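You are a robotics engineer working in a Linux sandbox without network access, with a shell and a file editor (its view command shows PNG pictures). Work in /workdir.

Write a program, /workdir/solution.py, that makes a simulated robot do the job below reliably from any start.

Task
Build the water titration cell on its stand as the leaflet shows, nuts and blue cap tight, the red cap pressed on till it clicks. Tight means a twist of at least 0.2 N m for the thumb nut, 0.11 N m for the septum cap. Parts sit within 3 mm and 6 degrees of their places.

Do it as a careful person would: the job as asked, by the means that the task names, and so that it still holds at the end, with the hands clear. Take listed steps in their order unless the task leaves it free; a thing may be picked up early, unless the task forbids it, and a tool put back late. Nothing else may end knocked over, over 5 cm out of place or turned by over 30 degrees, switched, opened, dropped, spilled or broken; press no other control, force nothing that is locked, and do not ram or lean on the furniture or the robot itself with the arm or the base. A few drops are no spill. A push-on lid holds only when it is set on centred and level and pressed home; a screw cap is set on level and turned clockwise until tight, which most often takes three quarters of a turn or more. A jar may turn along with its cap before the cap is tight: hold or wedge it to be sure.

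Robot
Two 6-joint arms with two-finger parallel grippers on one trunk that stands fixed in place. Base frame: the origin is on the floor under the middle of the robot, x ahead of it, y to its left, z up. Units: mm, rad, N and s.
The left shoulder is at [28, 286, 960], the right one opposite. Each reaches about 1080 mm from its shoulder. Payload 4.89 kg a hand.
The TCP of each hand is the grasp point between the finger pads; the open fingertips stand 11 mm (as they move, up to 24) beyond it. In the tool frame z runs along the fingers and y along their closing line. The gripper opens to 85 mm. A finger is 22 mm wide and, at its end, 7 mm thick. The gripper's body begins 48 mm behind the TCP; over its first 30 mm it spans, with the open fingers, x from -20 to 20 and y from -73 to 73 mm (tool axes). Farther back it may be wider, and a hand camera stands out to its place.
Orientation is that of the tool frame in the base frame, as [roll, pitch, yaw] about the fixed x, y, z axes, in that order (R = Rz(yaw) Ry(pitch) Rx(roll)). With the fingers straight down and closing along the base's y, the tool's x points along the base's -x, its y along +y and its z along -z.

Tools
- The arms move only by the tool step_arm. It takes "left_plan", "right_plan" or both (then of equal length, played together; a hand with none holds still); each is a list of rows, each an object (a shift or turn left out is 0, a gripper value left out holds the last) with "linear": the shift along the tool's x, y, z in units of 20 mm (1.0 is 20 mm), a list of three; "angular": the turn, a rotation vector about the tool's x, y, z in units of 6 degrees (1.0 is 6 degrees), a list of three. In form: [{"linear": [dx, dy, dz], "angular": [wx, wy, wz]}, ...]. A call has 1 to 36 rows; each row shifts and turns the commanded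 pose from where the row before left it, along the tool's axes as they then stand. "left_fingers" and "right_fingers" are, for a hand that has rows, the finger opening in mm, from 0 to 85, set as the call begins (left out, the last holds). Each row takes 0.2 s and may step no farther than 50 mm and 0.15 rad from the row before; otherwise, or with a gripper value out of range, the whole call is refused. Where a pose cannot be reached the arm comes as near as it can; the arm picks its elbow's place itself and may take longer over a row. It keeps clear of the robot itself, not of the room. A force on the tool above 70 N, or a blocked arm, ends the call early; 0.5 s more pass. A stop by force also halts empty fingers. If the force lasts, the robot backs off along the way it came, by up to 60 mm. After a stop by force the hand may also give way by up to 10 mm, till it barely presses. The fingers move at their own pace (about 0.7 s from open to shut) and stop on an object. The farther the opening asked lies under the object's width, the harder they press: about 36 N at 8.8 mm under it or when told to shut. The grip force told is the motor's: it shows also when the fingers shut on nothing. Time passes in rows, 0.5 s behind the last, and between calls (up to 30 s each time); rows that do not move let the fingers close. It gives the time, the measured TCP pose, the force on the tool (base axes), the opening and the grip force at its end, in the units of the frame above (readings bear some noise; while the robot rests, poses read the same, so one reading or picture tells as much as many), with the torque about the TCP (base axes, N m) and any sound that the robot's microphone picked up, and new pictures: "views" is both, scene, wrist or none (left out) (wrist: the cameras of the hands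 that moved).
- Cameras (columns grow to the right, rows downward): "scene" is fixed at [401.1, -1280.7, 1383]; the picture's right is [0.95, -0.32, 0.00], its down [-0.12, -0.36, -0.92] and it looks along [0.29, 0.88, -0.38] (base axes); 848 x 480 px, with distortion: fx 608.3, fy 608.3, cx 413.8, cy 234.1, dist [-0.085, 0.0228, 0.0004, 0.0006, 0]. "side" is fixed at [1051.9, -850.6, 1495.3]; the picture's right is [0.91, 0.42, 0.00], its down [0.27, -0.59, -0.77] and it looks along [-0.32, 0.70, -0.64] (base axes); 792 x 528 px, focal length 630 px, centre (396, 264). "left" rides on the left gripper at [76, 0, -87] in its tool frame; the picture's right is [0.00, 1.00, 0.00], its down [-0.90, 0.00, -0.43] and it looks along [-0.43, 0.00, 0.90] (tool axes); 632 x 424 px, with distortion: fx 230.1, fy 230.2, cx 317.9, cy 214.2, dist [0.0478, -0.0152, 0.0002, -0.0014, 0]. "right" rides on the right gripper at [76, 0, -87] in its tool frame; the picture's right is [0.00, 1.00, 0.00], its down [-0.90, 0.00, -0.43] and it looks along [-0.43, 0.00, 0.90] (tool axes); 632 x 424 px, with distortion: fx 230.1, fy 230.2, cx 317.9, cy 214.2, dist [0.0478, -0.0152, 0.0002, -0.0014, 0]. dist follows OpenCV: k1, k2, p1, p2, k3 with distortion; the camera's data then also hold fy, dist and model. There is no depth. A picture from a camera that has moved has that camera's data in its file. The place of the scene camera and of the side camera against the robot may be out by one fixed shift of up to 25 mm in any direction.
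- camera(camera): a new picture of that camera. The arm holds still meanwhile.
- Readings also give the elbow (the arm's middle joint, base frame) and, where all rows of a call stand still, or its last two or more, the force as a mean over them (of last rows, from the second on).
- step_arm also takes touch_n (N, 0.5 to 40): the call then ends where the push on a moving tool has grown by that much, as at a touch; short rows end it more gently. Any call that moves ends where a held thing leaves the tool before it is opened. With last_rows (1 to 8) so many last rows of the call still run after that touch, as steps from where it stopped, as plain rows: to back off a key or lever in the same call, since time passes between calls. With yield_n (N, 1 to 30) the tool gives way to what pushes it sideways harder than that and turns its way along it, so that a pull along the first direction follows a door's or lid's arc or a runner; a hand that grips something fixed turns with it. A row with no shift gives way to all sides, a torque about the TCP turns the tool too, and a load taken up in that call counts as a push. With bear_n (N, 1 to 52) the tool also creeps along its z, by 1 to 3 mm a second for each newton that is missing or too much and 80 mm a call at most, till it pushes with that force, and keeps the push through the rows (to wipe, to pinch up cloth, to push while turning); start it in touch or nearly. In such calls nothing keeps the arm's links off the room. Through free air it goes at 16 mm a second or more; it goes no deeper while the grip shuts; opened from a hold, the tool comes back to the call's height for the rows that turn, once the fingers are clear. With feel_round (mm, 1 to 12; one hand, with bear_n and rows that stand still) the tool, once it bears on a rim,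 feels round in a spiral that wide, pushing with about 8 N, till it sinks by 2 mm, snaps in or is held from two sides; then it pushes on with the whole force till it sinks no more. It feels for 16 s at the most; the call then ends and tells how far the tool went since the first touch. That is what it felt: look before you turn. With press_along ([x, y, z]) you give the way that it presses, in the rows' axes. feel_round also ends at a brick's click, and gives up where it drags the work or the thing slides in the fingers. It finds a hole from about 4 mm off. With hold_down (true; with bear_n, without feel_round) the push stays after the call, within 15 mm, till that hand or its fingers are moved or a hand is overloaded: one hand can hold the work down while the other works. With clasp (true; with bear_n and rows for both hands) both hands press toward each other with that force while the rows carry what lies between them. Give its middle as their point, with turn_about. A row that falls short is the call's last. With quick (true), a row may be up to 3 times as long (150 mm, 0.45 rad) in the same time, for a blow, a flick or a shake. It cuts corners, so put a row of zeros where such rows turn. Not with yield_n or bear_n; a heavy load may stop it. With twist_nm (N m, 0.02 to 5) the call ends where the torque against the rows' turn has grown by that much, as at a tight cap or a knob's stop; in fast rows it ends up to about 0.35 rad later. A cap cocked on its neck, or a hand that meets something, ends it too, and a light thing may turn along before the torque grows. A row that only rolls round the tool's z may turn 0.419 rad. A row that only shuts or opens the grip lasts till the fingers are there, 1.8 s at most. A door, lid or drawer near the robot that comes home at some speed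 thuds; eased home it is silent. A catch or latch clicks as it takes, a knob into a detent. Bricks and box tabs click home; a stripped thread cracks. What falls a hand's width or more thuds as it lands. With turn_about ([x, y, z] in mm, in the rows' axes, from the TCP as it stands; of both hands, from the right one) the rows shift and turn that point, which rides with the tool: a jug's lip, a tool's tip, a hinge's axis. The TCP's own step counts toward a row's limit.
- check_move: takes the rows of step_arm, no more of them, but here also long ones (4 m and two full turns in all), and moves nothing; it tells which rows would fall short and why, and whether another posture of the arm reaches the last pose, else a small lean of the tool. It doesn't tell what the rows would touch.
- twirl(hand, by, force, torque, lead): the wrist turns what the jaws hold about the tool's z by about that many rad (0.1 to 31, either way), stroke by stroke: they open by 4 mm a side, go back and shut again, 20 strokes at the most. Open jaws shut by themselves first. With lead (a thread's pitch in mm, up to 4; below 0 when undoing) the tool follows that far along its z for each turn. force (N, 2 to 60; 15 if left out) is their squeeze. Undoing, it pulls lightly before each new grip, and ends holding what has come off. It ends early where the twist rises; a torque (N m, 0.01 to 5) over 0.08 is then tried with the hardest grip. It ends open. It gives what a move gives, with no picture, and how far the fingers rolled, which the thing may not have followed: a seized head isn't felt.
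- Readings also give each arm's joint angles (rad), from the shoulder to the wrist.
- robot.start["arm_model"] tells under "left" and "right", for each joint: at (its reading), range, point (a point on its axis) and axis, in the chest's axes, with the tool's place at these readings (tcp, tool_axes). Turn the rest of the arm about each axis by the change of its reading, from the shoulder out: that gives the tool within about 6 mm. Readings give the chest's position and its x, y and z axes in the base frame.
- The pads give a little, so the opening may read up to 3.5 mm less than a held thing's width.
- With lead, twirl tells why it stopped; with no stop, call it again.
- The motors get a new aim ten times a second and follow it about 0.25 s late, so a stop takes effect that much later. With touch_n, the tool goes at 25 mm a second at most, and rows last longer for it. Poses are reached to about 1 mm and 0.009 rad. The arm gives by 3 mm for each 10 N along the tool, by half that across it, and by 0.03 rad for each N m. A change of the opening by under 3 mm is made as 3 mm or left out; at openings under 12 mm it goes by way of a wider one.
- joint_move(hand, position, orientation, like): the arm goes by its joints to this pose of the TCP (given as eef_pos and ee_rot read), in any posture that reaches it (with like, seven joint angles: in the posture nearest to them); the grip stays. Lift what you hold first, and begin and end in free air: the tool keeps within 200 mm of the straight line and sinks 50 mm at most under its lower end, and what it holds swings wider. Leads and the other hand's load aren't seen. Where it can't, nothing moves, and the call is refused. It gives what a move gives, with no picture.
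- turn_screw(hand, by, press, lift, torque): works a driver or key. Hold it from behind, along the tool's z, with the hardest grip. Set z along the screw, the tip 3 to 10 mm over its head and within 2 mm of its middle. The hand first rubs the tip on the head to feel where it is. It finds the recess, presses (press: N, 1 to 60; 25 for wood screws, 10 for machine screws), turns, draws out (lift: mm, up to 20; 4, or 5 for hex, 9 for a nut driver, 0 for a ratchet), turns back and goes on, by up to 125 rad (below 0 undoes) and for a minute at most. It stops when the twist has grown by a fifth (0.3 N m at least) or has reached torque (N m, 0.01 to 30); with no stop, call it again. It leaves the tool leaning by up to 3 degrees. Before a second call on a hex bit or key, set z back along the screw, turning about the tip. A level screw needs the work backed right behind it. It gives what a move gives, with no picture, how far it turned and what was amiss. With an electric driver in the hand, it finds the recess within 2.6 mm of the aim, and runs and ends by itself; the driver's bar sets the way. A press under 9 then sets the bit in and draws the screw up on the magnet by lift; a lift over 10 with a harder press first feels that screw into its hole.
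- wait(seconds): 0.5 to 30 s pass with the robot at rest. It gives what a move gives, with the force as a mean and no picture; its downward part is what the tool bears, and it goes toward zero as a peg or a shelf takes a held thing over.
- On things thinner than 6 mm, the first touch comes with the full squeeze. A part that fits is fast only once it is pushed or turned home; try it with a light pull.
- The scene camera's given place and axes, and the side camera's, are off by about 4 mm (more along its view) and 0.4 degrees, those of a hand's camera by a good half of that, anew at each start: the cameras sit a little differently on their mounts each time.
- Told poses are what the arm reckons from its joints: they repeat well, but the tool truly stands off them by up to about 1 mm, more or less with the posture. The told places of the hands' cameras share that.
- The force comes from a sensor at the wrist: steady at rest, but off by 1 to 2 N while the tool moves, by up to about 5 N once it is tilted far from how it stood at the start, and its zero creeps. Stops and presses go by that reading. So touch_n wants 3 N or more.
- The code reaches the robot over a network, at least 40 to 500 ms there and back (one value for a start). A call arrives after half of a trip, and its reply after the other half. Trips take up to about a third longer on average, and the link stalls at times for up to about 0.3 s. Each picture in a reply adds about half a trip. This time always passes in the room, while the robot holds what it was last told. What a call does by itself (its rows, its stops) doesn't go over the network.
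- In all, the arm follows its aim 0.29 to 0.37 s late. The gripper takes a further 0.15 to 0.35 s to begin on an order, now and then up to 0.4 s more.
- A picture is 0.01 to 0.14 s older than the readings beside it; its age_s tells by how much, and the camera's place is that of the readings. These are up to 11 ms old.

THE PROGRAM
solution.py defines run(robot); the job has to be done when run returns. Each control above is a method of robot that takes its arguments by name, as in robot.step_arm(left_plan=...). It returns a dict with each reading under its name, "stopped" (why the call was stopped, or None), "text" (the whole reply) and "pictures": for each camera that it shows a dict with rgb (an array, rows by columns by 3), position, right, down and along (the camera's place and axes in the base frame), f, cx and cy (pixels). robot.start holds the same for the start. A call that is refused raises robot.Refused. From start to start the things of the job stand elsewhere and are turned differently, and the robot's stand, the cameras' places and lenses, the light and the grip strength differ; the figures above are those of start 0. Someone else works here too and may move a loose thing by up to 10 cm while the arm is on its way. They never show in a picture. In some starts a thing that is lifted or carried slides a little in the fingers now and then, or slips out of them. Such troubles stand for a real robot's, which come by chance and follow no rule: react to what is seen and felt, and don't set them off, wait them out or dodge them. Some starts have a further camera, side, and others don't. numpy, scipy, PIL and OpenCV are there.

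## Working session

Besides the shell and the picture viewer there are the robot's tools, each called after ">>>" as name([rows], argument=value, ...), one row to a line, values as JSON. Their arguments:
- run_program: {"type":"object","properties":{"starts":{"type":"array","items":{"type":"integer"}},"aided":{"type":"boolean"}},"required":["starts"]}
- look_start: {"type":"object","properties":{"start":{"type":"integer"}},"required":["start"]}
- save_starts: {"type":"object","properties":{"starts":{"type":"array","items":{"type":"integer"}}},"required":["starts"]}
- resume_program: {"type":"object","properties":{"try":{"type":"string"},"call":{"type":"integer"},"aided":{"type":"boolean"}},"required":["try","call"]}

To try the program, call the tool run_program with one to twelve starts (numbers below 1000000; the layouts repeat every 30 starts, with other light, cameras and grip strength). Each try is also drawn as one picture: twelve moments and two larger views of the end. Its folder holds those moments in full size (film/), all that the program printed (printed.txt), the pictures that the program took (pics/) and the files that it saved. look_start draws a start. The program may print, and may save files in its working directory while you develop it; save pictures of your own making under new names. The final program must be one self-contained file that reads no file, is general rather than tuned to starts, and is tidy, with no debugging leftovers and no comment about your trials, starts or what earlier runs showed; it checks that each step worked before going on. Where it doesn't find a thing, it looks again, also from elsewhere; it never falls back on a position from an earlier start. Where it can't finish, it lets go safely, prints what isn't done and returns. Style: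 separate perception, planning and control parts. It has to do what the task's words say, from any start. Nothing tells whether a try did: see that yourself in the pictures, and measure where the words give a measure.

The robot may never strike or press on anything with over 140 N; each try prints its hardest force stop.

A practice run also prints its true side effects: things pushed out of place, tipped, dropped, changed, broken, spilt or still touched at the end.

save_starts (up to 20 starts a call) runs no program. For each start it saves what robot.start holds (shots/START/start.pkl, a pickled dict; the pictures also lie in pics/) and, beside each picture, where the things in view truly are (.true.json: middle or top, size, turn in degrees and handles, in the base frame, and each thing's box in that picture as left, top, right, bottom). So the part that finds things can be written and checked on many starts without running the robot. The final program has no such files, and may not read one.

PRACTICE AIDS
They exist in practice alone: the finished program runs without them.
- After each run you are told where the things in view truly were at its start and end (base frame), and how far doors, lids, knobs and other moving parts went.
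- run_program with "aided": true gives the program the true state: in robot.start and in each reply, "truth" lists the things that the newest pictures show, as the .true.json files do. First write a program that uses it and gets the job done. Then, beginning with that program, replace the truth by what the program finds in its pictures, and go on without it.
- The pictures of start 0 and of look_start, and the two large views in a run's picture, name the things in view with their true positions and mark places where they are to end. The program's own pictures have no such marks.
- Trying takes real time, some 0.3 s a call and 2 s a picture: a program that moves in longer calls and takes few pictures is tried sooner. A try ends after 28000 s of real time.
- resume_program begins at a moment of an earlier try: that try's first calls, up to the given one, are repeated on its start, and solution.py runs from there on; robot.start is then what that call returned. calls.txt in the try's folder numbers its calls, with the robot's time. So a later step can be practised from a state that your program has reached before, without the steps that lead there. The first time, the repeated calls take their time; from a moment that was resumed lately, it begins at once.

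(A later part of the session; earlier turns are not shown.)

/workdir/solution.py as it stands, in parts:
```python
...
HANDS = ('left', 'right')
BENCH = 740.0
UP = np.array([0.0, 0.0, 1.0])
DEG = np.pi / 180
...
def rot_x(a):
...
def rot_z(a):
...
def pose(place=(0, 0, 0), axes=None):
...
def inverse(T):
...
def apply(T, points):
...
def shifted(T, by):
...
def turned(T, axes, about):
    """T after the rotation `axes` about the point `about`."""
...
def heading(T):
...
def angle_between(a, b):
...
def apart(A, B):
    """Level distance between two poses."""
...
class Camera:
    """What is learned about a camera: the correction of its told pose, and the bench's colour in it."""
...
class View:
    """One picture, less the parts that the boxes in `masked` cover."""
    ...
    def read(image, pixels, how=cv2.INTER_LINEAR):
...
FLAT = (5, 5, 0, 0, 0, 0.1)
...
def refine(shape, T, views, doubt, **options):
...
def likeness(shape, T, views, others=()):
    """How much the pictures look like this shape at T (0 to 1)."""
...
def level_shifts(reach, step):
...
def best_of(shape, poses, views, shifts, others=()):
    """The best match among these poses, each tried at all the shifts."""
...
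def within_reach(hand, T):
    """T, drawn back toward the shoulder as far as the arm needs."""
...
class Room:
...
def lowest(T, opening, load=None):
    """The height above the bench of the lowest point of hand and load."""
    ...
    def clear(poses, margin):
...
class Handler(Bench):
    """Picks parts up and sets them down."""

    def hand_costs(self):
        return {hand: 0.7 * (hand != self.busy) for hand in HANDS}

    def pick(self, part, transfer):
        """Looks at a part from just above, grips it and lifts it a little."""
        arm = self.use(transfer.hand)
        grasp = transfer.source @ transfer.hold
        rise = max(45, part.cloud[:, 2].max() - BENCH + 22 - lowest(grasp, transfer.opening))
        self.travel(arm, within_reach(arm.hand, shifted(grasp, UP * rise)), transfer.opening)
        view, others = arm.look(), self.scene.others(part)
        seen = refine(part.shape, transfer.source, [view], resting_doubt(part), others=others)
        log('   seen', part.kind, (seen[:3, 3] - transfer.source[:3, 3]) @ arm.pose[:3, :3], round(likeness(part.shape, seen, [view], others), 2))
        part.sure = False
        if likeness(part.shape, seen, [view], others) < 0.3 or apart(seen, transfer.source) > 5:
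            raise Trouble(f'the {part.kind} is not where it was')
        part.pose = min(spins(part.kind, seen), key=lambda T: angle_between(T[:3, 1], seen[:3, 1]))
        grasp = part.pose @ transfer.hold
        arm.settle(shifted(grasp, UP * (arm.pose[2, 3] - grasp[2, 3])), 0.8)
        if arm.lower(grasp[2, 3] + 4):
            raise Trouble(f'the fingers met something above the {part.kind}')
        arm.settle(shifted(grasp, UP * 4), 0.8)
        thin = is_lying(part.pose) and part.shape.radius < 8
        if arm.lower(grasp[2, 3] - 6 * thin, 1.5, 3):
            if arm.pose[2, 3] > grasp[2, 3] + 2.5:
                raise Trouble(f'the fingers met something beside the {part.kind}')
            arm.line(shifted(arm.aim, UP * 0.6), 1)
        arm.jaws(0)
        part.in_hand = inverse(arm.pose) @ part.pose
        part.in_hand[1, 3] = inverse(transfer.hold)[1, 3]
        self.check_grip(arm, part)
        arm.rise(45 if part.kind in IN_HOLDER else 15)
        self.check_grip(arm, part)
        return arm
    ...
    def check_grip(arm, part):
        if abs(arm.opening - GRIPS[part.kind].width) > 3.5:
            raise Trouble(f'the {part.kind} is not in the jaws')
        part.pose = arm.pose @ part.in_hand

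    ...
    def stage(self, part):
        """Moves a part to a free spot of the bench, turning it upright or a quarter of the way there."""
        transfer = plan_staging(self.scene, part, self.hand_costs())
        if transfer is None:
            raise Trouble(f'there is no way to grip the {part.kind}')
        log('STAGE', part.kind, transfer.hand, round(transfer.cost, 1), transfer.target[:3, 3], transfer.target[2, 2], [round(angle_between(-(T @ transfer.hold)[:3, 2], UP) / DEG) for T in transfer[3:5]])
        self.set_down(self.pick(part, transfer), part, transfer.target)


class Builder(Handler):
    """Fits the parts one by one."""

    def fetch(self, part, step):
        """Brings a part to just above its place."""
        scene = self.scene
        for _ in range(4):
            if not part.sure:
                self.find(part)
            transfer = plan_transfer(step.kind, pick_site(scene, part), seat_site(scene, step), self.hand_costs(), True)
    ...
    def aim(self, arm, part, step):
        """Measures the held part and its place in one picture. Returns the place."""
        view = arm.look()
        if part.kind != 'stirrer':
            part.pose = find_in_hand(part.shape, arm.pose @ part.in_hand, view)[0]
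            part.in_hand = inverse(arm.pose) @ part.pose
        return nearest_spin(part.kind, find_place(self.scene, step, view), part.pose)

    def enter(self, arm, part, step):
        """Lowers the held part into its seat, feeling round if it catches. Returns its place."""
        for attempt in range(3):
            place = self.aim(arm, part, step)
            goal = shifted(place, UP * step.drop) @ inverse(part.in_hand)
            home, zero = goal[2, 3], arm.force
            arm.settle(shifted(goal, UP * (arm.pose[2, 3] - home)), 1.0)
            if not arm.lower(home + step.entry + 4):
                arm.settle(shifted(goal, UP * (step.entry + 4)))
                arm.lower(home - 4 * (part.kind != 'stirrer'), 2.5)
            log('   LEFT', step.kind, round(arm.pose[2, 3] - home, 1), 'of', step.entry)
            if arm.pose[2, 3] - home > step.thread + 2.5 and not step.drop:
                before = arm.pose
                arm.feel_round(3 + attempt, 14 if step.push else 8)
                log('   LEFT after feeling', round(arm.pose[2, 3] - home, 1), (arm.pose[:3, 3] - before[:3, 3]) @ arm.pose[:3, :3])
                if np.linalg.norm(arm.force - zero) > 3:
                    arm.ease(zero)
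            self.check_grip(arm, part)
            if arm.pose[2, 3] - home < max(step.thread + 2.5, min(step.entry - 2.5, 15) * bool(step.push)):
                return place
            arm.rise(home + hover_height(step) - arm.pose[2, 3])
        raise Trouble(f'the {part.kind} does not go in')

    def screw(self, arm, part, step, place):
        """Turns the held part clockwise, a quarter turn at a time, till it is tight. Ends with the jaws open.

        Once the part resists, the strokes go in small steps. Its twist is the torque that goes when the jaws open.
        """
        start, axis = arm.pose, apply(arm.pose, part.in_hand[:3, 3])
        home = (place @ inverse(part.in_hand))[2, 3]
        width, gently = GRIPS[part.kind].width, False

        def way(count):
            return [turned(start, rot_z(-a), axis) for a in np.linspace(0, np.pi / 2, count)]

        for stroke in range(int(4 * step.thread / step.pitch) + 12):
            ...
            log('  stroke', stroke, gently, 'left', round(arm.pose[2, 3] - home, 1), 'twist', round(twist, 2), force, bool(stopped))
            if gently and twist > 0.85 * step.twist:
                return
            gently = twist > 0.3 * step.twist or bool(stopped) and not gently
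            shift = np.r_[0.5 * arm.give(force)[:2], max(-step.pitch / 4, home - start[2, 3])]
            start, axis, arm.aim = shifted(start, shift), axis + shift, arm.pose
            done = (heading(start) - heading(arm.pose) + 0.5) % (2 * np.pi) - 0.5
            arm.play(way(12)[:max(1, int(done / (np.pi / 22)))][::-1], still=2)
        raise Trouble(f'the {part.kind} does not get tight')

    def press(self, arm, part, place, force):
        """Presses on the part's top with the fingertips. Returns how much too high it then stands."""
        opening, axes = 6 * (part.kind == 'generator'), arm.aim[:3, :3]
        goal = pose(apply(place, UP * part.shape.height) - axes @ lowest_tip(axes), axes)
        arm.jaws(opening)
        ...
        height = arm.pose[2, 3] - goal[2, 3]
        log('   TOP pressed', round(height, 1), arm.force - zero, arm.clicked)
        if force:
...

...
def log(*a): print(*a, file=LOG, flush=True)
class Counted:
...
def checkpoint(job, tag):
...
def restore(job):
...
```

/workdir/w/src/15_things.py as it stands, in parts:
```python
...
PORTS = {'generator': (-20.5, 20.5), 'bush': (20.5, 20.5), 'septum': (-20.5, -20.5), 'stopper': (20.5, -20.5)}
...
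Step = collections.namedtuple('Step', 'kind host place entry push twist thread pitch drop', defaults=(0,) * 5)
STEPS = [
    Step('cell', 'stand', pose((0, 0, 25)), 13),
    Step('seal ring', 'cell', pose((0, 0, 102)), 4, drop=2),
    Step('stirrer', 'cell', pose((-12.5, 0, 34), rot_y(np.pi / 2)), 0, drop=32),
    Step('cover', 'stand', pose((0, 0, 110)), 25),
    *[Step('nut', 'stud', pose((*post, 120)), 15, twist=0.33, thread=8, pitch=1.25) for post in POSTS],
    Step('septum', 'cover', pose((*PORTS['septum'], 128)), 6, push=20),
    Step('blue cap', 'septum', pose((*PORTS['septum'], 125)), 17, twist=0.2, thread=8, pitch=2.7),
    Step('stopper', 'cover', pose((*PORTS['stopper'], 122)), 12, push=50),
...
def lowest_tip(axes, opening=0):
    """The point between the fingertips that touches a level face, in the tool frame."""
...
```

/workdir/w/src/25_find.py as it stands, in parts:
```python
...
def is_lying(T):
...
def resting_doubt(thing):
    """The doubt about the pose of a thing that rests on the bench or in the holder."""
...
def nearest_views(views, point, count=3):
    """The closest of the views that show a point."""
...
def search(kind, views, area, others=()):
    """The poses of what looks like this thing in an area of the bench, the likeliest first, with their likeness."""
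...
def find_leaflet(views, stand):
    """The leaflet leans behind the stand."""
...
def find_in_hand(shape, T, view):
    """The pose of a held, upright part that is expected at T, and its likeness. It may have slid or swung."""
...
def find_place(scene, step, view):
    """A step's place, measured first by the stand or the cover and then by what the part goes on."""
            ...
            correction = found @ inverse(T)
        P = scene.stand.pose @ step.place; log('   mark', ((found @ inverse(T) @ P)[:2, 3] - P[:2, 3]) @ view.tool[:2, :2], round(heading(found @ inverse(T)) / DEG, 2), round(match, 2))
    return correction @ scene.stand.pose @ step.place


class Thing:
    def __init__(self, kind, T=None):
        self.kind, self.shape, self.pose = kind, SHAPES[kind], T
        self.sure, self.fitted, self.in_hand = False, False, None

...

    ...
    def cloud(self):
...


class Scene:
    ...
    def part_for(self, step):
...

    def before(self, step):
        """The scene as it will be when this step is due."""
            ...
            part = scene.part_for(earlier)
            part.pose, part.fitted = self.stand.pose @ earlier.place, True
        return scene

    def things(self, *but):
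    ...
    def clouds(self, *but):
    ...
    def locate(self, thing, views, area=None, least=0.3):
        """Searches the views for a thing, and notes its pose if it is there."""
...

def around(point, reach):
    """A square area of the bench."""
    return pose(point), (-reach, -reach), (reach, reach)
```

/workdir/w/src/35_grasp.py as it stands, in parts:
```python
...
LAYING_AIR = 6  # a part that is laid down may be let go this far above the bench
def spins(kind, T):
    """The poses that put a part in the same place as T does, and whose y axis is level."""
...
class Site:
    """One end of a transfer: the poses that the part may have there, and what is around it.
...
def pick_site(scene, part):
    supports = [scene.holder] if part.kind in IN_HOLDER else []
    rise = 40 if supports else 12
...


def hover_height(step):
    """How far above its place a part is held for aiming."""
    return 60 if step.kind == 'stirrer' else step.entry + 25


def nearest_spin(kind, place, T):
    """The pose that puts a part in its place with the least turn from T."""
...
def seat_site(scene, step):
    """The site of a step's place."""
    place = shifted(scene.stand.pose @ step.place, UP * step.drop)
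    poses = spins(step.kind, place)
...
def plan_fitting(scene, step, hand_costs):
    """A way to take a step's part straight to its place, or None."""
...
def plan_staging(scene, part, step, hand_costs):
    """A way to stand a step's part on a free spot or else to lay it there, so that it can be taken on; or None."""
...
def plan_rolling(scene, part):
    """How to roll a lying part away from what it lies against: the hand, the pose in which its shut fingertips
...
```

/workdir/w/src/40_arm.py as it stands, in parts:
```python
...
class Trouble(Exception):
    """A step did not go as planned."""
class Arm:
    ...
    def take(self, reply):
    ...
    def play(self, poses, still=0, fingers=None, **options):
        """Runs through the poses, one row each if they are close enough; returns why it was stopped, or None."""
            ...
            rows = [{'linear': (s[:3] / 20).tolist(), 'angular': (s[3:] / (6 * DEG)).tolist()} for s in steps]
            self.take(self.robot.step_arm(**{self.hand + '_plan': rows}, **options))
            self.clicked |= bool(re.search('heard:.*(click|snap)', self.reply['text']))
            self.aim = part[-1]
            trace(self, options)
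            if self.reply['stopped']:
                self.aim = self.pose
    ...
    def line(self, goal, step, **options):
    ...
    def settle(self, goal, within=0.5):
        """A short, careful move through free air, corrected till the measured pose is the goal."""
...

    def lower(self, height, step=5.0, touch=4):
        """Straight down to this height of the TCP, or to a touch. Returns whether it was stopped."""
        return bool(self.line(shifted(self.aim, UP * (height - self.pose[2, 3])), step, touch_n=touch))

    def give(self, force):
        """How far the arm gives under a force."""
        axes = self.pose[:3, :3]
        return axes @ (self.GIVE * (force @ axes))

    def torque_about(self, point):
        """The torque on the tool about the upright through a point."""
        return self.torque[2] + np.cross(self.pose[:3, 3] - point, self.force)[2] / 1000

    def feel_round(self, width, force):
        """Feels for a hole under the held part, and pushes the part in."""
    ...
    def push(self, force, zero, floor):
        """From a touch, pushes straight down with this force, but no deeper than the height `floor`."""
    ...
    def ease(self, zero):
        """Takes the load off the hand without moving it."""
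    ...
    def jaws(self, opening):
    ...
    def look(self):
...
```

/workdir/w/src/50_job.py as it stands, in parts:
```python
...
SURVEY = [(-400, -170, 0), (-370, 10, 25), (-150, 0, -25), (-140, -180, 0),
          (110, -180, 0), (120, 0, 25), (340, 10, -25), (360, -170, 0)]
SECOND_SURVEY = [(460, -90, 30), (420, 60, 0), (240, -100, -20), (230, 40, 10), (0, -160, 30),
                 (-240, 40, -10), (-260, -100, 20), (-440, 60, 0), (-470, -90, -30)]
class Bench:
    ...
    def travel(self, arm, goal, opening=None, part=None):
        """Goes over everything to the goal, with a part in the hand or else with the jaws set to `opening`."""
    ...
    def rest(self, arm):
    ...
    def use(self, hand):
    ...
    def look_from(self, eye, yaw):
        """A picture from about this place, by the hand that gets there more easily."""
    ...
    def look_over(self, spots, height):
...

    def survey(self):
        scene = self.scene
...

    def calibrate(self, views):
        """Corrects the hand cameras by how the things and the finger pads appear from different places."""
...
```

```bash
cd /workdir/w && grep -n "112.5" src/15_things.py && grep -n "clear" src/35_grasp.py && cat t14.py && sed -n '/checkpoint hover8 /,/TROUBLE/p' ../runs/019_start0/log.txt | head -5; grep -n -B6 -A12 "TROUBLE" ../runs/019_start0/log.txt | cut -c1-230 | head -60
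```

```text
15:    'stand': Shape(Slab.box(-95, 95, -70, 70, 0, 25), Slab.box(-112.5, 112.5, -57, 57, 0, 3, edges=''),
48:    for angle, clear in itertools.product(angles, (0, 3.5) if grip.low < 4 else (0,)):
53:                  for T, by in ((source, clear), (target, -LAYING_AIR * (is_lying(target) and not seated)))]
57:        cost = (tilts[0] + (3 if seated else 1) * tilts[1]) / 30 + 6 / contact + 0.1 * clear
from off import *
ORDER=['holder','cover','cell','seal ring','generator','blue cap','red cap','indicator','drain','septum','stopper','drying tube','nut','nut','bush','stirrer']
def go(s):
    D=shots(SURVEYS[s]); C={h:Camera() for h in HANDS}; pads={}; t0=time.time()
    for d in D:
        if d['hand'] not in pads: pads[d['hand']]=calibrate_by_pads(view_of(d,C[d["hand"]]))
    V=[view_of(d,C[d['hand']]) for d in D]
    m,S=search('stand',V,(ROUGH[s],(-90,-90),(90,90)))[0]
    L=find_leaflet(V,S); others=[(SHAPES['stand'],S),(SHAPES['leaflet'],L)]
    line=f'{s}: stand {m:.2f} leaf {edge_match(SHAPES["leaflet"],L,V):.2f} {apply(inverse(S),L[:3,3])[:2].round()} |'; TP=true_poses(s)
    for k in ORDER:
        t=time.time(); F=search(k,V,(S,(-600,-260),(600,300)),others); sh=SHAPES[k]
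        def err(T): return min((np.linalg.norm(apply(T,sh.middle)-apply(P,sh.middle)),(abs(angle_between(T[:3,2],P[:3,2])/DEG-90)-90 if k=='stirrer' else (np.arccos(np.clip(T[2,2],-1,1))-np.arccos(P[2,2]))/DEG)) for kk,P,_ in TP+([(k,T,0)] if k not in [x[0] for x in TP] else []) if kk==k)
        if not F: line+=f' {k} NONE |'; continue
        e,a=err(F[0][1]); wrong=[m for m,T in F if err(T)[0]>6 or abs(err(T)[1])>25]
        R.setdefault(k,[]).append((F[0][0],max(wrong,default=0),e,time.time()-t))
        if e>2.6 or abs(a)>8 or max(wrong,default=0)>F[0][0]-0.08: line+=f' {k} {F[0][0]:.2f}/{max(wrong,default=0):.2f} e{e:.1f} a{a:.0f} |'
        others.append((sh,F[0][1]))
    print(line,f'{time.time()-t0:.0f}s',flush=True)
R={}
for s in ([int(a) for a in sys.argv[1:]] or sorted(SURVEYS)): go(s)
for k,v in R.items(): v=np.array(v); print(f'{k:12} score min/med',v[:,0].min().round(2),np.median(v[:,0]).round(2),'wrong max',v[:,1].max().round(2),'err',np.median(v[:,2]).round(2),'t',v[:,3].mean().round(2))
828-   #652 1518s r [ 793.1 -457.9  781.7] off [-0.2  0.1  0.8] F [ 0.6 -0.8  1.3] T [0.12 0.09 0.01] w 28.7 0.1 {'touch_n': 6}  
829-   #653 1519s r [ 793.1 -458.1  780.9] off [-0.4 -0.1  0.1] F [-1.  -0.6  0.6] T [ 0.1  -0.13  0.01] w 28.7 0.1 {'touch_n': 6}  
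830-   #654 1521s r [ 793.  -457.9  777.9] off [-0.5  0.1  0.4] F [-0.5 -1.2  0.5] T [ 0.18 -0.08  0.01] w 28.7 0.0 {'touch_n': 3}  
831-   #655 1523s r [ 793.  -457.9  777.9] off [-0.5  0.1  0.4] F [-0.6 -1.   0.7] T [ 0.17 -0.09  0.01] w 18.3 35.9 {'fingers': 0.0}  
832-   #656 1524s r [ 793.  -458.1  792.5] off [-0.5 -0.1  0. ] F [ 0.4 -0.3  0.4] T [0.02 0.06 0.  ] w 18.3 35.2   
833-   #657 1528s r [ 856.9 -157.8  933.7] off [  6.8 -57.   -3.2] F [-0.4 -0.7  0.5] T [ 0.12 -0.06  0.01] w 0.0 28.9  stopped in row 15 (right hand): the held thing left the tool ['heard: thud']
834:TROUBLE the right arm did not get through: stopped in row 15 (right hand): the held thing left the tool; the commanded pose is now the measured one
835-   #658 1531s r [ 856.7 -157.9  933.6] off [-0.2 -0.1 -0.1] F [-0.4 -0.9  0.6] T [ 0.12 -0.04  0.01] w 6.1 0.1 {'fingers': 6.0}  
836-   #659 1533s r [ 856.7 -158.   978.5] off [-0.2 -0.2 -0.2] F [-0.   0.1  0.1] T [-0.04  0.05 -0.01] w 6.1 0.0   
837-   #660 1538s r [ 401.  -540.8 1100.2] off [ 1.  -0.8  0.2] F [-0.2 -0.7  0.4] T [0.08 0.02 0.  ] w 6.1 0.0   
838-   #661 1543s l [777.2 319.6 972.4] off [-0.5 -0.4 -0.6] F [ 0.3 -0.5  0. ] T [ 0.02 -0.06  0.03] w 84.7 0.0 {'fingers': 85.0}  
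839-   shot 36
840-   #663 1546s l [934.8 320.5 973.2] off [ 0.2 -0.7  0.2] F [-0.6 -0.3  0.4] T [ 0.01 -0.11  0.01] w 84.7 0.0 {'fingers': 85.0}  
841-   shot 37
842-   #665 1549s l [861.1  59.2 973. ] off [-1.6  0.2  0. ] F [ 0.2 -0.6 -0. ] T [0.04 0.02 0.03] w 84.7 0.1 {'fingers': 85.0}  
843-   shot 38
844-   #667 1551s l [766.8  60.  973.6] off [-0.4 -0.   0.6] F [-0.  -0.1 -0.4] T [0.05 0.01 0.03] w 84.7 0.2 {'fingers': 85.0}  
845-   shot 39
846-   #669 1557s l [ 400.4  538.5 1103.4] off [ 0.4 -1.5  3.4] F [-0.2 -0.3 -0.1] T [ 0.07 -0.05  0.02] w 84.7 0.1   
--
851-   shot 41
852-   #675 1570s r [ 939.4 -450.9  973.1] off [-0.2 -0.3  0.1] F [-0.2 -0.4  0.5] T [ 0.04 -0.07 -0.01] w 85.3 0.2 {'fingers': 85.0}  
853-   shot 42
854-   #677 1573s r [ 776.2 -439.8  972.7] off [-0.   0.2 -0.3] F [-0.2 -0.3  0. ] T [0.09 0.03 0.01] w 85.3 0.2 {'fingers': 85.0}  
855-   shot 43
856-   locate stopper [(0.6, array([ 862., -287.,  762.]), -1.0), (0.39, array([ 863., -287.,  740.]), 1.0)]
857:TROUBLE there is no way to grip the stopper
858-   #679 1575s r [ 776.3 -439.7  972.7] off [0.1 0.1 0. ] F [ 0.2 -0.7 -0. ] T [0.13 0.   0.01] w 85.3 0.0 {'fingers': 85.0}  
859-   #680 1577s r [ 776.3 -439.7  972.6] off [ 0.1  0.1 -0.1] F [ 0.2 -0.7  0. ] T [0.11 0.05 0.01] w 85.3 0.0   
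860-   #681 1579s r [ 776.4 -439.6 1017.7] off [0.2 0.2 0. ] F [-0.5 -0.5 -0.4] T [ 0.06 -0.07  0.  ] w 85.3 0.0   
861:TROUBLE there is no way to grip the stopper
862-   #682 1581s r [ 776.4 -439.6 1017.6] off [ 0.   0.  -0.1] F [-0.3 -0.4 -0.6] T [ 0.07 -0.06  0.  ] w 85.3 0.1 {'fingers': 85.0}  
863-   #683 1583s r [ 776.4 -439.6 1017.6] off [ 0.   0.  -0.1] F [-0.3 -0.4 -0.6] T [ 0.04 -0.05  0.  ] w 85.3 0.1   
864-   #684 1585s r [ 776.  -440.  1062.5] off [-0.4 -0.4 -0.2] F [-0.6 -0.3  0.2] T [ 0.06 -0.1  -0.01] w 85.3 0.0   
865:TROUBLE there is no way to grip the stopper
866-   #685 1587s r [ 776.  -440.1 1062.4] off [ 0.  -0.1 -0.1] F [-0.6 -0.3  0.2] T [ 0.07 -0.09 -0.01] w 85.3 0.1 {'fingers': 85.0}  
867-   #686 1589s r [ 776.  -440.1 1062.4] off [ 0.  -0.1 -0.1] F [-0.6 -0.4  0.2] T [ 0.07 -0.17 -0.01] w 85.3 0.1   
868-   #687 1591s r [ 776.3 -440.2 1106.9] off [ 0.3 -0.2 -0.6] F [-0.4 -0.5  0.1] T [ 0.07 -0.06  0.  ] w 85.3 0.0   
```

```bash
cd /workdir/w && python3 - <<'EOF'
def sub(path, old, new):
    s=open(path).read(); assert s.count(old)==1, (path, old[:50], s.count(old)); open(path,'w').write(s.replace(old,new))
def between(path, a, b):
    s=open(path).read(); i=s.index(a); return s[i:s.index(b,i)] if b else s[i:]

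# things
sub('src/15_things.py', "Step('blue cap', 'septum', pose((*PORTS['septum'], 125)), 17, twist=0.2, thread=8, pitch=2.7)", "Step('blue cap', 'septum', pose((*PORTS['septum'], 126.3)), 16, twist=0.22, thread=7, pitch=2.7)")

# finder
sub('src/25_find.py', "self.sure, self.fitted, self.in_hand = False, False, None", "self.sure, self.fitted = False, False\n        self.in_hand, self.taken = None, None  # while it is held: its pose in the tool frame, and the transfer")
sub('src/25_find.py', between('src/25_find.py', "        P = scene.stand.pose @ step.place; log(", "    return correction @"), "        log('   mark', ((correction @ scene.stand.pose @ step.place)[:2, 3] - (scene.stand.pose @ step.place)[:2, 3]), round(heading(found @ inverse(T)) / DEG, 2), round(match, 2))\n")
sub('src/25_find.py', "class Thing:", '''def find_at(scene, part, place, view):
    """The pose of a part that has been let go at a place, and its likeness. The stirrer may have rolled."""
    others, middle = scene.others(part), apply(place, part.shape.middle)
    if part.kind == 'stirrer':
        poses, reach, doubt = [turned(place, rot_z(a * DEG), middle) for a in range(0, 180, 15)], 18, FLAT
    else:
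        poses, reach, doubt = [place], 3, resting_doubt(part)
    shifts = level_shifts(reach, 1.5)
    T = best_of(part.shape, poses, [view], shifts[np.linalg.norm(shifts, axis=1) <= reach], others)[1]
    T = refine(part.shape, T, [view], doubt, others=others, reaches=(3, 2, 1.5))
    return T, likeness(part.shape, T, [view], others)


class Thing:''')
sub('src/25_find.py', "    def before(self, step):", '''    def place_of(self, step):
        return self.stand.pose @ step.place

    def supports(self, part):
        """The things that hold a part above the bench."""
        if part.cloud[:, 2].min() < BENCH + 2:
            return []
        return [thing for thing in self.things(part) if cdist(thing.cloud, part.cloud).min() < 5]

    def before(self, step):''')
sub('src/25_find.py', "part.pose, part.fitted = self.stand.pose @ earlier.place, True", "part.pose, part.fitted = self.place_of(earlier), True")
sub('src/25_find.py', "\n\ndef around(point, reach):", '''
    def review(self, views):
        """Searches anew for the loose things that these views do not show where they were."""
        for thing in self.things(self.stand, self.leaflet):
            near = nearest_views(views, thing.middle)
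            if len(near) > 1 and not thing.fitted and likeness(thing.shape, thing.pose, near, self.others(thing)) < 0.1:
                thing.sure = self.locate(thing, views, around(thing.middle, 140), 0.4)


def around(point, reach):''')
sub('src/25_find.py', "    return correction @ scene.stand.pose @ step.place", "    return correction @ scene.place_of(step)")

# planner
sub('src/35_grasp.py', between('src/35_grasp.py', "    supports = [scene.holder] if part.kind", "\n\ndef hover_height"), """    supports = scene.supports(part)
    return Site(spins(part.kind, part.pose), scene.clouds(part, *supports), [thing.cloud for thing in supports],
                40 if supports else 12)
""")
sub('src/35_grasp.py', "place = shifted(scene.stand.pose @ step.place, UP * step.drop)", "place = shifted(scene.place_of(step), UP * step.drop)")

# arm
sub('src/40_arm.py', "            self.take(self.robot.step_arm(**{self.hand + '_plan': rows}, **options))\n", """            try:
                self.take(self.robot.step_arm(**{self.hand + '_plan': rows}, **options))
            except self.robot.Refused as refusal:
                raise Trouble(f'a move was refused: {refusal}') from refusal
""")
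sub('src/40_arm.py', between('src/40_arm.py', "    def lower(self", "    def give("), '''    def lower(self, height, step=5.0, touch=4):
        """Straight down to this height of the TCP. Returns whether a touch stopped it: twice, to rule out noise."""
        for _ in range(5):
            before = self.pose[2, 3]
            if not self.line(shifted(self.aim, UP * (height - before)), step, touch_n=touch):
                return False
            if before - self.pose[2, 3] < 1.5:
                break
            step = 1.5 if self.pose[2, 3] - height < 20 else step
        return True

''')

# bench
sub('src/50_job.py', between('src/50_job.py', "    def survey(self):", "    def calibrate("), '''    def find_stand(self):
        """The fixed cameras tell where the stand may be, and a look from high above confirms it."""
        scene = self.scene
        fixed = [View(picture, Camera()) for name, picture in self.robot.start['pictures'].items() if name not in HANDS]
        area = pose((720, -150, BENCH)), (-430, -750), (430, 750)
        guessed = sorted((found for view in fixed for found in search('stand', [view], area)), key=lambda found: -found[0])
        for _, T in guessed:
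            scene.stand.pose = T
            view = self.look_from(apply(T, (0, -130, 400)), 0)
            if scene.locate(scene.stand, [view], around(T[:3, 3], 200)):
                return
        raise Trouble('the stand cannot be found')

    def survey(self):
        scene = self.scene
        self.find_stand()
        scene.leaflet.pose = scene.stand.pose @ pose((0, 220, 0), rot_x(64 * DEG))
        views = self.look_over(SURVEY, 305)
        scene.leaflet.pose = None
        scene.locate(scene.stand, views, around(scene.stand.pose[:3, 3], 90))
        scene.leaflet.pose = find_leaflet(views, scene.stand.pose)
        for thing in (scene.holder, *scene.parts):
            scene.locate(thing, views)
        if any(thing.pose is None for thing in (scene.holder, *scene.parts)):
            views += self.look_over(SECOND_SURVEY, 320)
            for thing in (scene.holder, *scene.parts):
                thing.sure = thing.sure or scene.locate(thing, views)
        self.calibrate(views)

    def find(self, part):
        """Looks for a part round where it last was, then all over the bench, then from other places."""
        scene, last, views = self.scene, part.pose, []
        part.pose = None
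        rounds = [(SURVEY, 320, None, 0.35), (SECOND_SURVEY, 320, None, 0.25)]
        if last is not None:
            x, y, _ = apply(inverse(scene.stand.pose), apply(last, part.shape.middle))
            spots = [(x + dx, min(y, 30) + dy, yaw) for dx, dy, yaw in ((60, -60, 20), (0, 30, 0), (-60, -60, -20))]
            rounds.insert(0, (spots, 300, around(last[:3, 3], 200), 0.42))
        for spots, height, area, least in rounds:
            views += self.look_over(spots, height)
            scene.review(views)
            if scene.locate(part, views, area, least):
                return
        raise Trouble(f'the {part.kind} cannot be found')

''')
EOF
cat > src/55_build.py <<'EOF'


class Handler(Bench):
    """Picks parts up and sets them down."""

    def hand_costs(self):
        return {hand: 0.7 * (hand != self.busy) for hand in HANDS}

    def inspect(self, arm, part, expected):
        """Checks from close by that a part is where it was thought to be, and notes just where."""
        view, others = arm.look(), self.scene.others(part)
        seen = refine(part.shape, expected, [view], resting_doubt(part), others=others)
        log('   seen', part.kind, (seen[:3, 3] - expected[:3, 3]) @ arm.pose[:3, :3], round(likeness(part.shape, seen, [view], others), 2))
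        part.sure = likeness(part.shape, seen, [view], others) > 0.27 and apart(seen, expected) < 5
        if not part.sure:
            raise Trouble(f'the {part.kind} is not where it was')
        part.pose = min(spins(part.kind, seen), key=lambda T: angle_between(T[:3, 1], seen[:3, 1]))

    def grip(self, part, transfer):
        """Looks at a part from just above, comes down on it and shuts the jaws. Returns the arm."""
        arm, grasp = self.use(transfer.hand), transfer.source @ transfer.hold
        rise = max(45, part.cloud[:, 2].max() - BENCH + 22 - lowest(grasp, transfer.opening))
        self.travel(arm, within_reach(arm.hand, shifted(grasp, UP * rise)), transfer.opening)
        self.inspect(arm, part, transfer.source)
        grasp, part.sure = part.pose @ transfer.hold, False
        arm.settle(shifted(grasp, UP * (arm.pose[2, 3] - grasp[2, 3])), 0.8)
        if arm.lower(grasp[2, 3] + 4):
            raise Trouble(f'the fingers met something above the {part.kind}')
        arm.settle(shifted(grasp, UP * 4), 0.8)
        to_bench = lowest(grasp, transfer.width) < 3 and is_lying(part.pose) and part.shape.radius < 8
        if arm.lower(grasp[2, 3] - 6 * to_bench, 1.5, 3):
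            if arm.pose[2, 3] > grasp[2, 3] + 2.5:
                raise Trouble(f'the fingers met something beside the {part.kind}')
            arm.line(shifted(arm.aim, UP * 0.6), 1)
        arm.jaws(0)
        part.in_hand, part.taken = inverse(arm.pose) @ part.pose, transfer._replace(source=part.pose)
        part.in_hand[1, 3] = inverse(transfer.hold)[1, 3]
        self.check_grip(arm, part)
        return arm

    def pick(self, part, transfer):
        rise = 45 if self.scene.supports(part) else 15
        arm = self.grip(part, transfer)
        arm.rise(rise)
        self.check_grip(arm, part)
        return arm

    @staticmethod
    def holds(arm, part):
        return abs(arm.opening - part.taken.width) < 3.5

    def check_grip(self, arm, part):
        part.pose = arm.pose @ part.in_hand
        if not self.holds(arm, part):
            raise Trouble(f'the {part.kind} is not in the jaws')

    @staticmethod
    def let_go(arm, part, rise=45):
        opening = part.taken.width + 6
        part.pose, part.in_hand, part.taken = arm.pose @ part.in_hand, None, None
        arm.jaws(opening)
        arm.rise(rise)

    def set_down(self, arm, part, target, rise=25):
        goal = target @ inverse(part.in_hand)
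        self.travel(arm, shifted(goal, UP * rise), part=part)
        self.check_grip(arm, part)
        arm.lower(goal[2, 3] - LAYING_AIR - 6, 2.5, 3)
        self.let_go(arm, part)
        part.pose, part.sure = target, not is_lying(target)

    def roll(self, part, hand, start, way):
        """Rolls a lying part aside under the shut fingertips."""
        arm = self.use(hand)
        self.travel(arm, shifted(start, UP * 45), 40)
        self.inspect(arm, part, part.pose)
        arm.jaws(0)
        arm.settle(shifted(start, UP * 8), 0.8)
        zero, part.sure = arm.force, False
        arm.lower(start[2, 3] - 3, 1.5, 3)
        arm.push(3, zero, start[2, 3] - 3)
        arm.line(shifted(arm.aim, way), 3)
        arm.rise(45)

    def stage(self, part, step):
        """Moves a part so that it comes nearer to being held as its step needs. Returns whether there was a way."""
        transfer = plan_staging(self.scene, part, step, self.hand_costs())
        if transfer:
            log('STAGE', part.kind, transfer.hand, round(transfer.cost, 1), transfer.target[:3, 3], transfer.source[2, 2].round(1), transfer.target[2, 2].round(1), [round(angle_between(-(T @ transfer.hold)[:3, 2], UP) / DEG) for T in transfer[3:5]], transfer.width)
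            self.set_down(self.pick(part, transfer), part, transfer.target)
            return True
        rolling = plan_rolling(self.scene, part) if is_lying(part.pose) else None
        if rolling:
            log('STAGE roll', part.kind, rolling[0])
            self.roll(part, *rolling)
        return bool(rolling)

    def recover(self):
        """Puts back what the working hand still holds, and lifts the hand clear."""
        arm = self.arms[self.busy]
        arm.play([], still=4)
        for part in [part for part in self.scene.parts if part.taken]:
            if self.holds(arm, part):
                part.pose = arm.pose @ part.in_hand
                self.set_down(arm, part, part.taken.source, 45)
                return
            part.pose = shifted(part.taken.source, (arm.pose - part.taken.source)[:3, 3] * (0.8, 0.8, 0))
            part.in_hand, part.taken, part.sure = None, None, False
        arm.jaws(arm.opening + 4)
        arm.rise(45)

    def persist(self, action, *arguments):
        """Does something, and begins it anew after each trouble."""
        for left in range(6, -1, -1):
            try:
                return action(*arguments)
            except Trouble as trouble:
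                log('TROUBLE', trouble)
                self.persist_in_recovering()
                if not left:
                    raise

    def persist_in_recovering(self):
        """If a part cannot be put back, it is lowered onto whatever is under it."""
        try:
            self.recover()
        except Trouble as trouble:
            log('TROUBLE in recovering', trouble)
            arm = self.arms[self.busy]
            for part in [part for part in self.scene.parts if part.taken]:
                if self.holds(arm, part):
                    arm.lower(BENCH)
                self.let_go(arm, part)
                part.sure = False


class Builder(Handler):
    """Fits the parts one by one."""

    def prepare(self, step):
        """Moves a step's part early if the growing cell would be in the way of taking it."""
        later = self.scene.before(step)
        part = self.scene.parts[later.parts.index(later.part_for(step))]
        if part.sure and not plan_fitting(later, step, self.hand_costs()) and self.stage(part, step) and not part.sure:
            self.find(part)

    def plan(self, part, step):
        """A way to take a part to its place, after turning or moving it on the bench if need be."""
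        for _ in range(4):
            if not part.sure:
                self.find(part)
            transfer = plan_fitting(self.scene, step, self.hand_costs())
            if transfer:
                log('PLAN', step.kind, transfer.hand, round(transfer.cost, 1), 'tilt', [round(angle_between(-(T @ transfer.hold)[:3, 2], UP) / DEG) for T in transfer[3:5]], 'hold', transfer.hold[:3, 3], transfer.opening)
                return transfer
            if not self.stage(part, step):
                break
        part.sure = False
        raise Trouble(f'there is no way to grip the {part.kind}')

    def aim(self, arm, part, step):
        """Measures the held part and its place in one picture. Returns the place."""
        view = arm.look()
        if part.kind != 'stirrer':
            part.pose = find_in_hand(part.shape, arm.pose @ part.in_hand, view)[0]
            part.in_hand = inverse(arm.pose) @ part.pose
        return nearest_spin(part.kind, find_place(self.scene, step, view), part.pose)

    def enter(self, arm, part, step):
        """Lowers the held part into its seat, feeling round if it catches. Returns its place."""
        self.travel(arm, shifted(part.taken.target @ inverse(part.in_hand), UP * hover_height(step)), part=part)
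        for attempt in range(3):
            self.check_grip(arm, part)
            place = self.aim(arm, part, step)
            goal = shifted(place, UP * step.drop) @ inverse(part.in_hand)
            home = goal[2, 3]
            zero = arm.force  # dev
            arm.settle(shifted(goal, UP * (arm.pose[2, 3] - home)), 1.0)
            if not arm.lower(home + step.entry + 4):
                arm.settle(shifted(goal, UP * (step.entry + 4)))
                arm.lower(home - 4 * (part.kind != 'stirrer'), 2.5)
            log('   LEFT', step.kind, round(arm.pose[2, 3] - home, 1), 'of', step.entry)
            if arm.pose[2, 3] - home > step.thread + 2.5 and not step.drop:
                arm.feel_round(3 + attempt, 14 if step.push else 8)
                log('   LEFT after feeling', round(arm.pose[2, 3] - home, 1))
            self.check_grip(arm, part)
            log('   AIM', step.kind, arm.hand, 'yaw', round(heading(arm.pose) / DEG), 'vision', (place - self.scene.place_of(step))[:2, 3], 'final', (part.pose - self.scene.place_of(step))[:2, 3], 'force', arm.force - zero)
            if arm.pose[2, 3] - home < max(step.thread + 2.5, min(step.entry - 2.5, 15) * bool(step.push)):
                return place
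            arm.rise(home + hover_height(step) - arm.pose[2, 3])
        raise Trouble(f'the {part.kind} does not go in')

    def screw(self, arm, part, step, place):
        """Turns the held part clockwise, a quarter turn at a time, till it is tight. Ends with the jaws open.

        Once the part resists, the strokes go in small steps. Its twist is the torque that goes when the jaws open.
        """
        start, axis = arm.pose, apply(arm.pose, part.in_hand[:3, 3])
        home, gently = (place @ inverse(part.in_hand))[2, 3], False

        def way(count):
            return [turned(start, rot_z(-a), axis) for a in np.linspace(0, np.pi / 2, count)]

        for _ in range(int(4 * step.thread / step.pitch) + 14):
            slack, stopped = arm.torque_about(axis), None
            if gently:
                arm.jaws(0)
                for T in way(31)[1:]:
                    arm.play([T], still=1)
                    if arm.torque_about(axis) - slack > step.twist:
                        break
            else:
                rows = [shifted(T, -UP * 1.5 * (start[2, 3] > home + 2)) for T in way(12)]
                stopped = arm.play(rows[:1] * 4 + rows, fingers=0, twist_nm=0.5 * step.twist)
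            self.check_grip(arm, part)
            force, twist = arm.force, arm.torque_about(axis)
            arm.jaws(part.taken.width + 7)
            force, twist = force - arm.force, twist - arm.torque_about(axis)
            log('  stroke', _, gently, 'left', round(arm.pose[2, 3] - home, 1), 'twist', round(twist, 2), force, bool(stopped))
            if gently and twist > 0.85 * step.twist:
                return
            gently = twist > 0.3 * step.twist or bool(stopped)
            shift = np.r_[0.5 * arm.give(force)[:2], max(-step.pitch / 4, home - start[2, 3])]
            start, axis = shifted(start, shift), axis + shift
            done = (heading(start) - heading(arm.aim) + 0.5) % (2 * np.pi) - 0.5
            arm.play(way(12)[:max(1, int(done / (np.pi / 22)))][::-1], still=2)
            arm.aim = arm.pose
        raise Trouble(f'the {part.kind} does not get tight')

    def press(self, arm, part, place, force):
        """Feels for the part's top with the fingertips, and presses on it till it is home or harder does not help."""
        opening, axes = 6 * (part.kind == 'generator'), arm.aim[:3, :3]
        goal = pose(apply(place, UP * part.shape.height) - axes @ lowest_tip(axes), axes)
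        arm.jaws(opening)
        arm.settle(shifted(goal, UP * (arm.pose[2, 3] - goal[2, 3])), 1.0)
        zero = arm.force
        arm.lower(goal[2, 3] - 5, 2.5)
        log('   TOP', part.kind, round(arm.pose[2, 3] - goal[2, 3], 1))
        if force:
            arm.push(force, zero, goal[2, 3] - 4)
            log('   TOP pressed', round(arm.pose[2, 3] - goal[2, 3], 1), arm.force - zero, arm.clicked)
            if arm.pose[2, 3] - goal[2, 3] > 1.2 or part.kind == 'red cap' and not arm.clicked:
                arm.push(HARDEST_PUSH, zero, goal[2, 3] - 4)
                log('   TOP harder', round(arm.pose[2, 3] - goal[2, 3], 1), arm.force - zero, arm.clicked)
        height = arm.pose[2, 3] - goal[2, 3]
        arm.ease(zero)
        arm.rise(30)
        part.pose = shifted(place, UP * height)
        if abs(height) > 3.5 or part.kind == 'red cap' and not arm.clicked:
            raise Trouble(f'the {part.kind} is not home')

    def check_by_sight(self, arm, part, place):
        arm.jaws(50)
        part.pose, match = find_at(self.scene, part, place, arm.look())
        off = np.linalg.norm(part.middle - apply(place, part.shape.middle))
        log('   SIGHT', part.kind, part.middle - apply(place, part.shape.middle), round(match, 2), round(angle_between(part.pose[:3, 2], place[:3, 2]) / DEG))
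        if match < 0.15 or off > 4 and part.kind != 'stirrer':
            raise Trouble(f'the {part.kind} is not in its place')

    def fit(self, step):
        part = self.scene.part_for(step)
        transfer = self.plan(part, step)
        if step.twist and apart(transfer.source, transfer.target) < 3 and self.scene.supports(part):
            arm = self.grip(part, transfer)
            place = shifted(part.pose, UP * (transfer.target - part.pose)[2, 3])
        else:
            arm = self.pick(part, transfer)
            arm.clicked = False
            place = self.enter(arm, part, step)
        try:
            if step.twist:
                self.screw(arm, part, step, place)
        finally:
            self.let_go(arm, part, 70 if part.kind == 'stirrer' else 45)
            part.sure = True
        if step.push or step.twist:
            self.press(arm, part, place, step.push)
        else:
            self.check_by_sight(arm, part, place)
        part.pose, part.fitted = nearest_spin(part.kind, self.scene.place_of(step), place), True
        checkpoint(self, f'done{sum(part.fitted for part in self.scene.parts) - 1}')

    def build(self):
        if not restore(self):  # dev
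            self.survey()
            checkpoint(self, 'survey')
        for step in STEPS * (not self.scene['cell'].fitted):
            self.persist(self.prepare, step)
        for step in STEPS[sum(p.fitted for p in self.scene.parts):]:
            self.persist(self.fit, step)
        self.rest(self.arms[self.busy])
EOF
sed -i "s/^CANNOT_STAND = .*/&\nHARDEST_PUSH = 58/" src/15_things.py
cat > exp11.py <<'EOF'
def run(robot):
    job = Builder(Counted(robot))
    try:
        job.build()
        print('finished')
    except Trouble as trouble:
        log('TROUBLE final', trouble); print('gave up:', trouble)
EOF
./build.sh exp11.py && python3 t16.py 0 3 6 7 2>&1 | tail -5; cd /workdir; python3 -m pyflakes solution.py | head
```

```text
0: nut:r22 dryi:r-22(11) 8s
3: early[stir 0>0 l15/15 w25 (7)] nut:r30 7s
6: early[stop -1>0 r45/-45 w19 (6)] [stop 0>1 r45/-45 w19 (5)] 6s
7: early[bush 0>1 r38/-52 w22 (11)] gene:l22 4s
python3.13: No module named pyflakes
```

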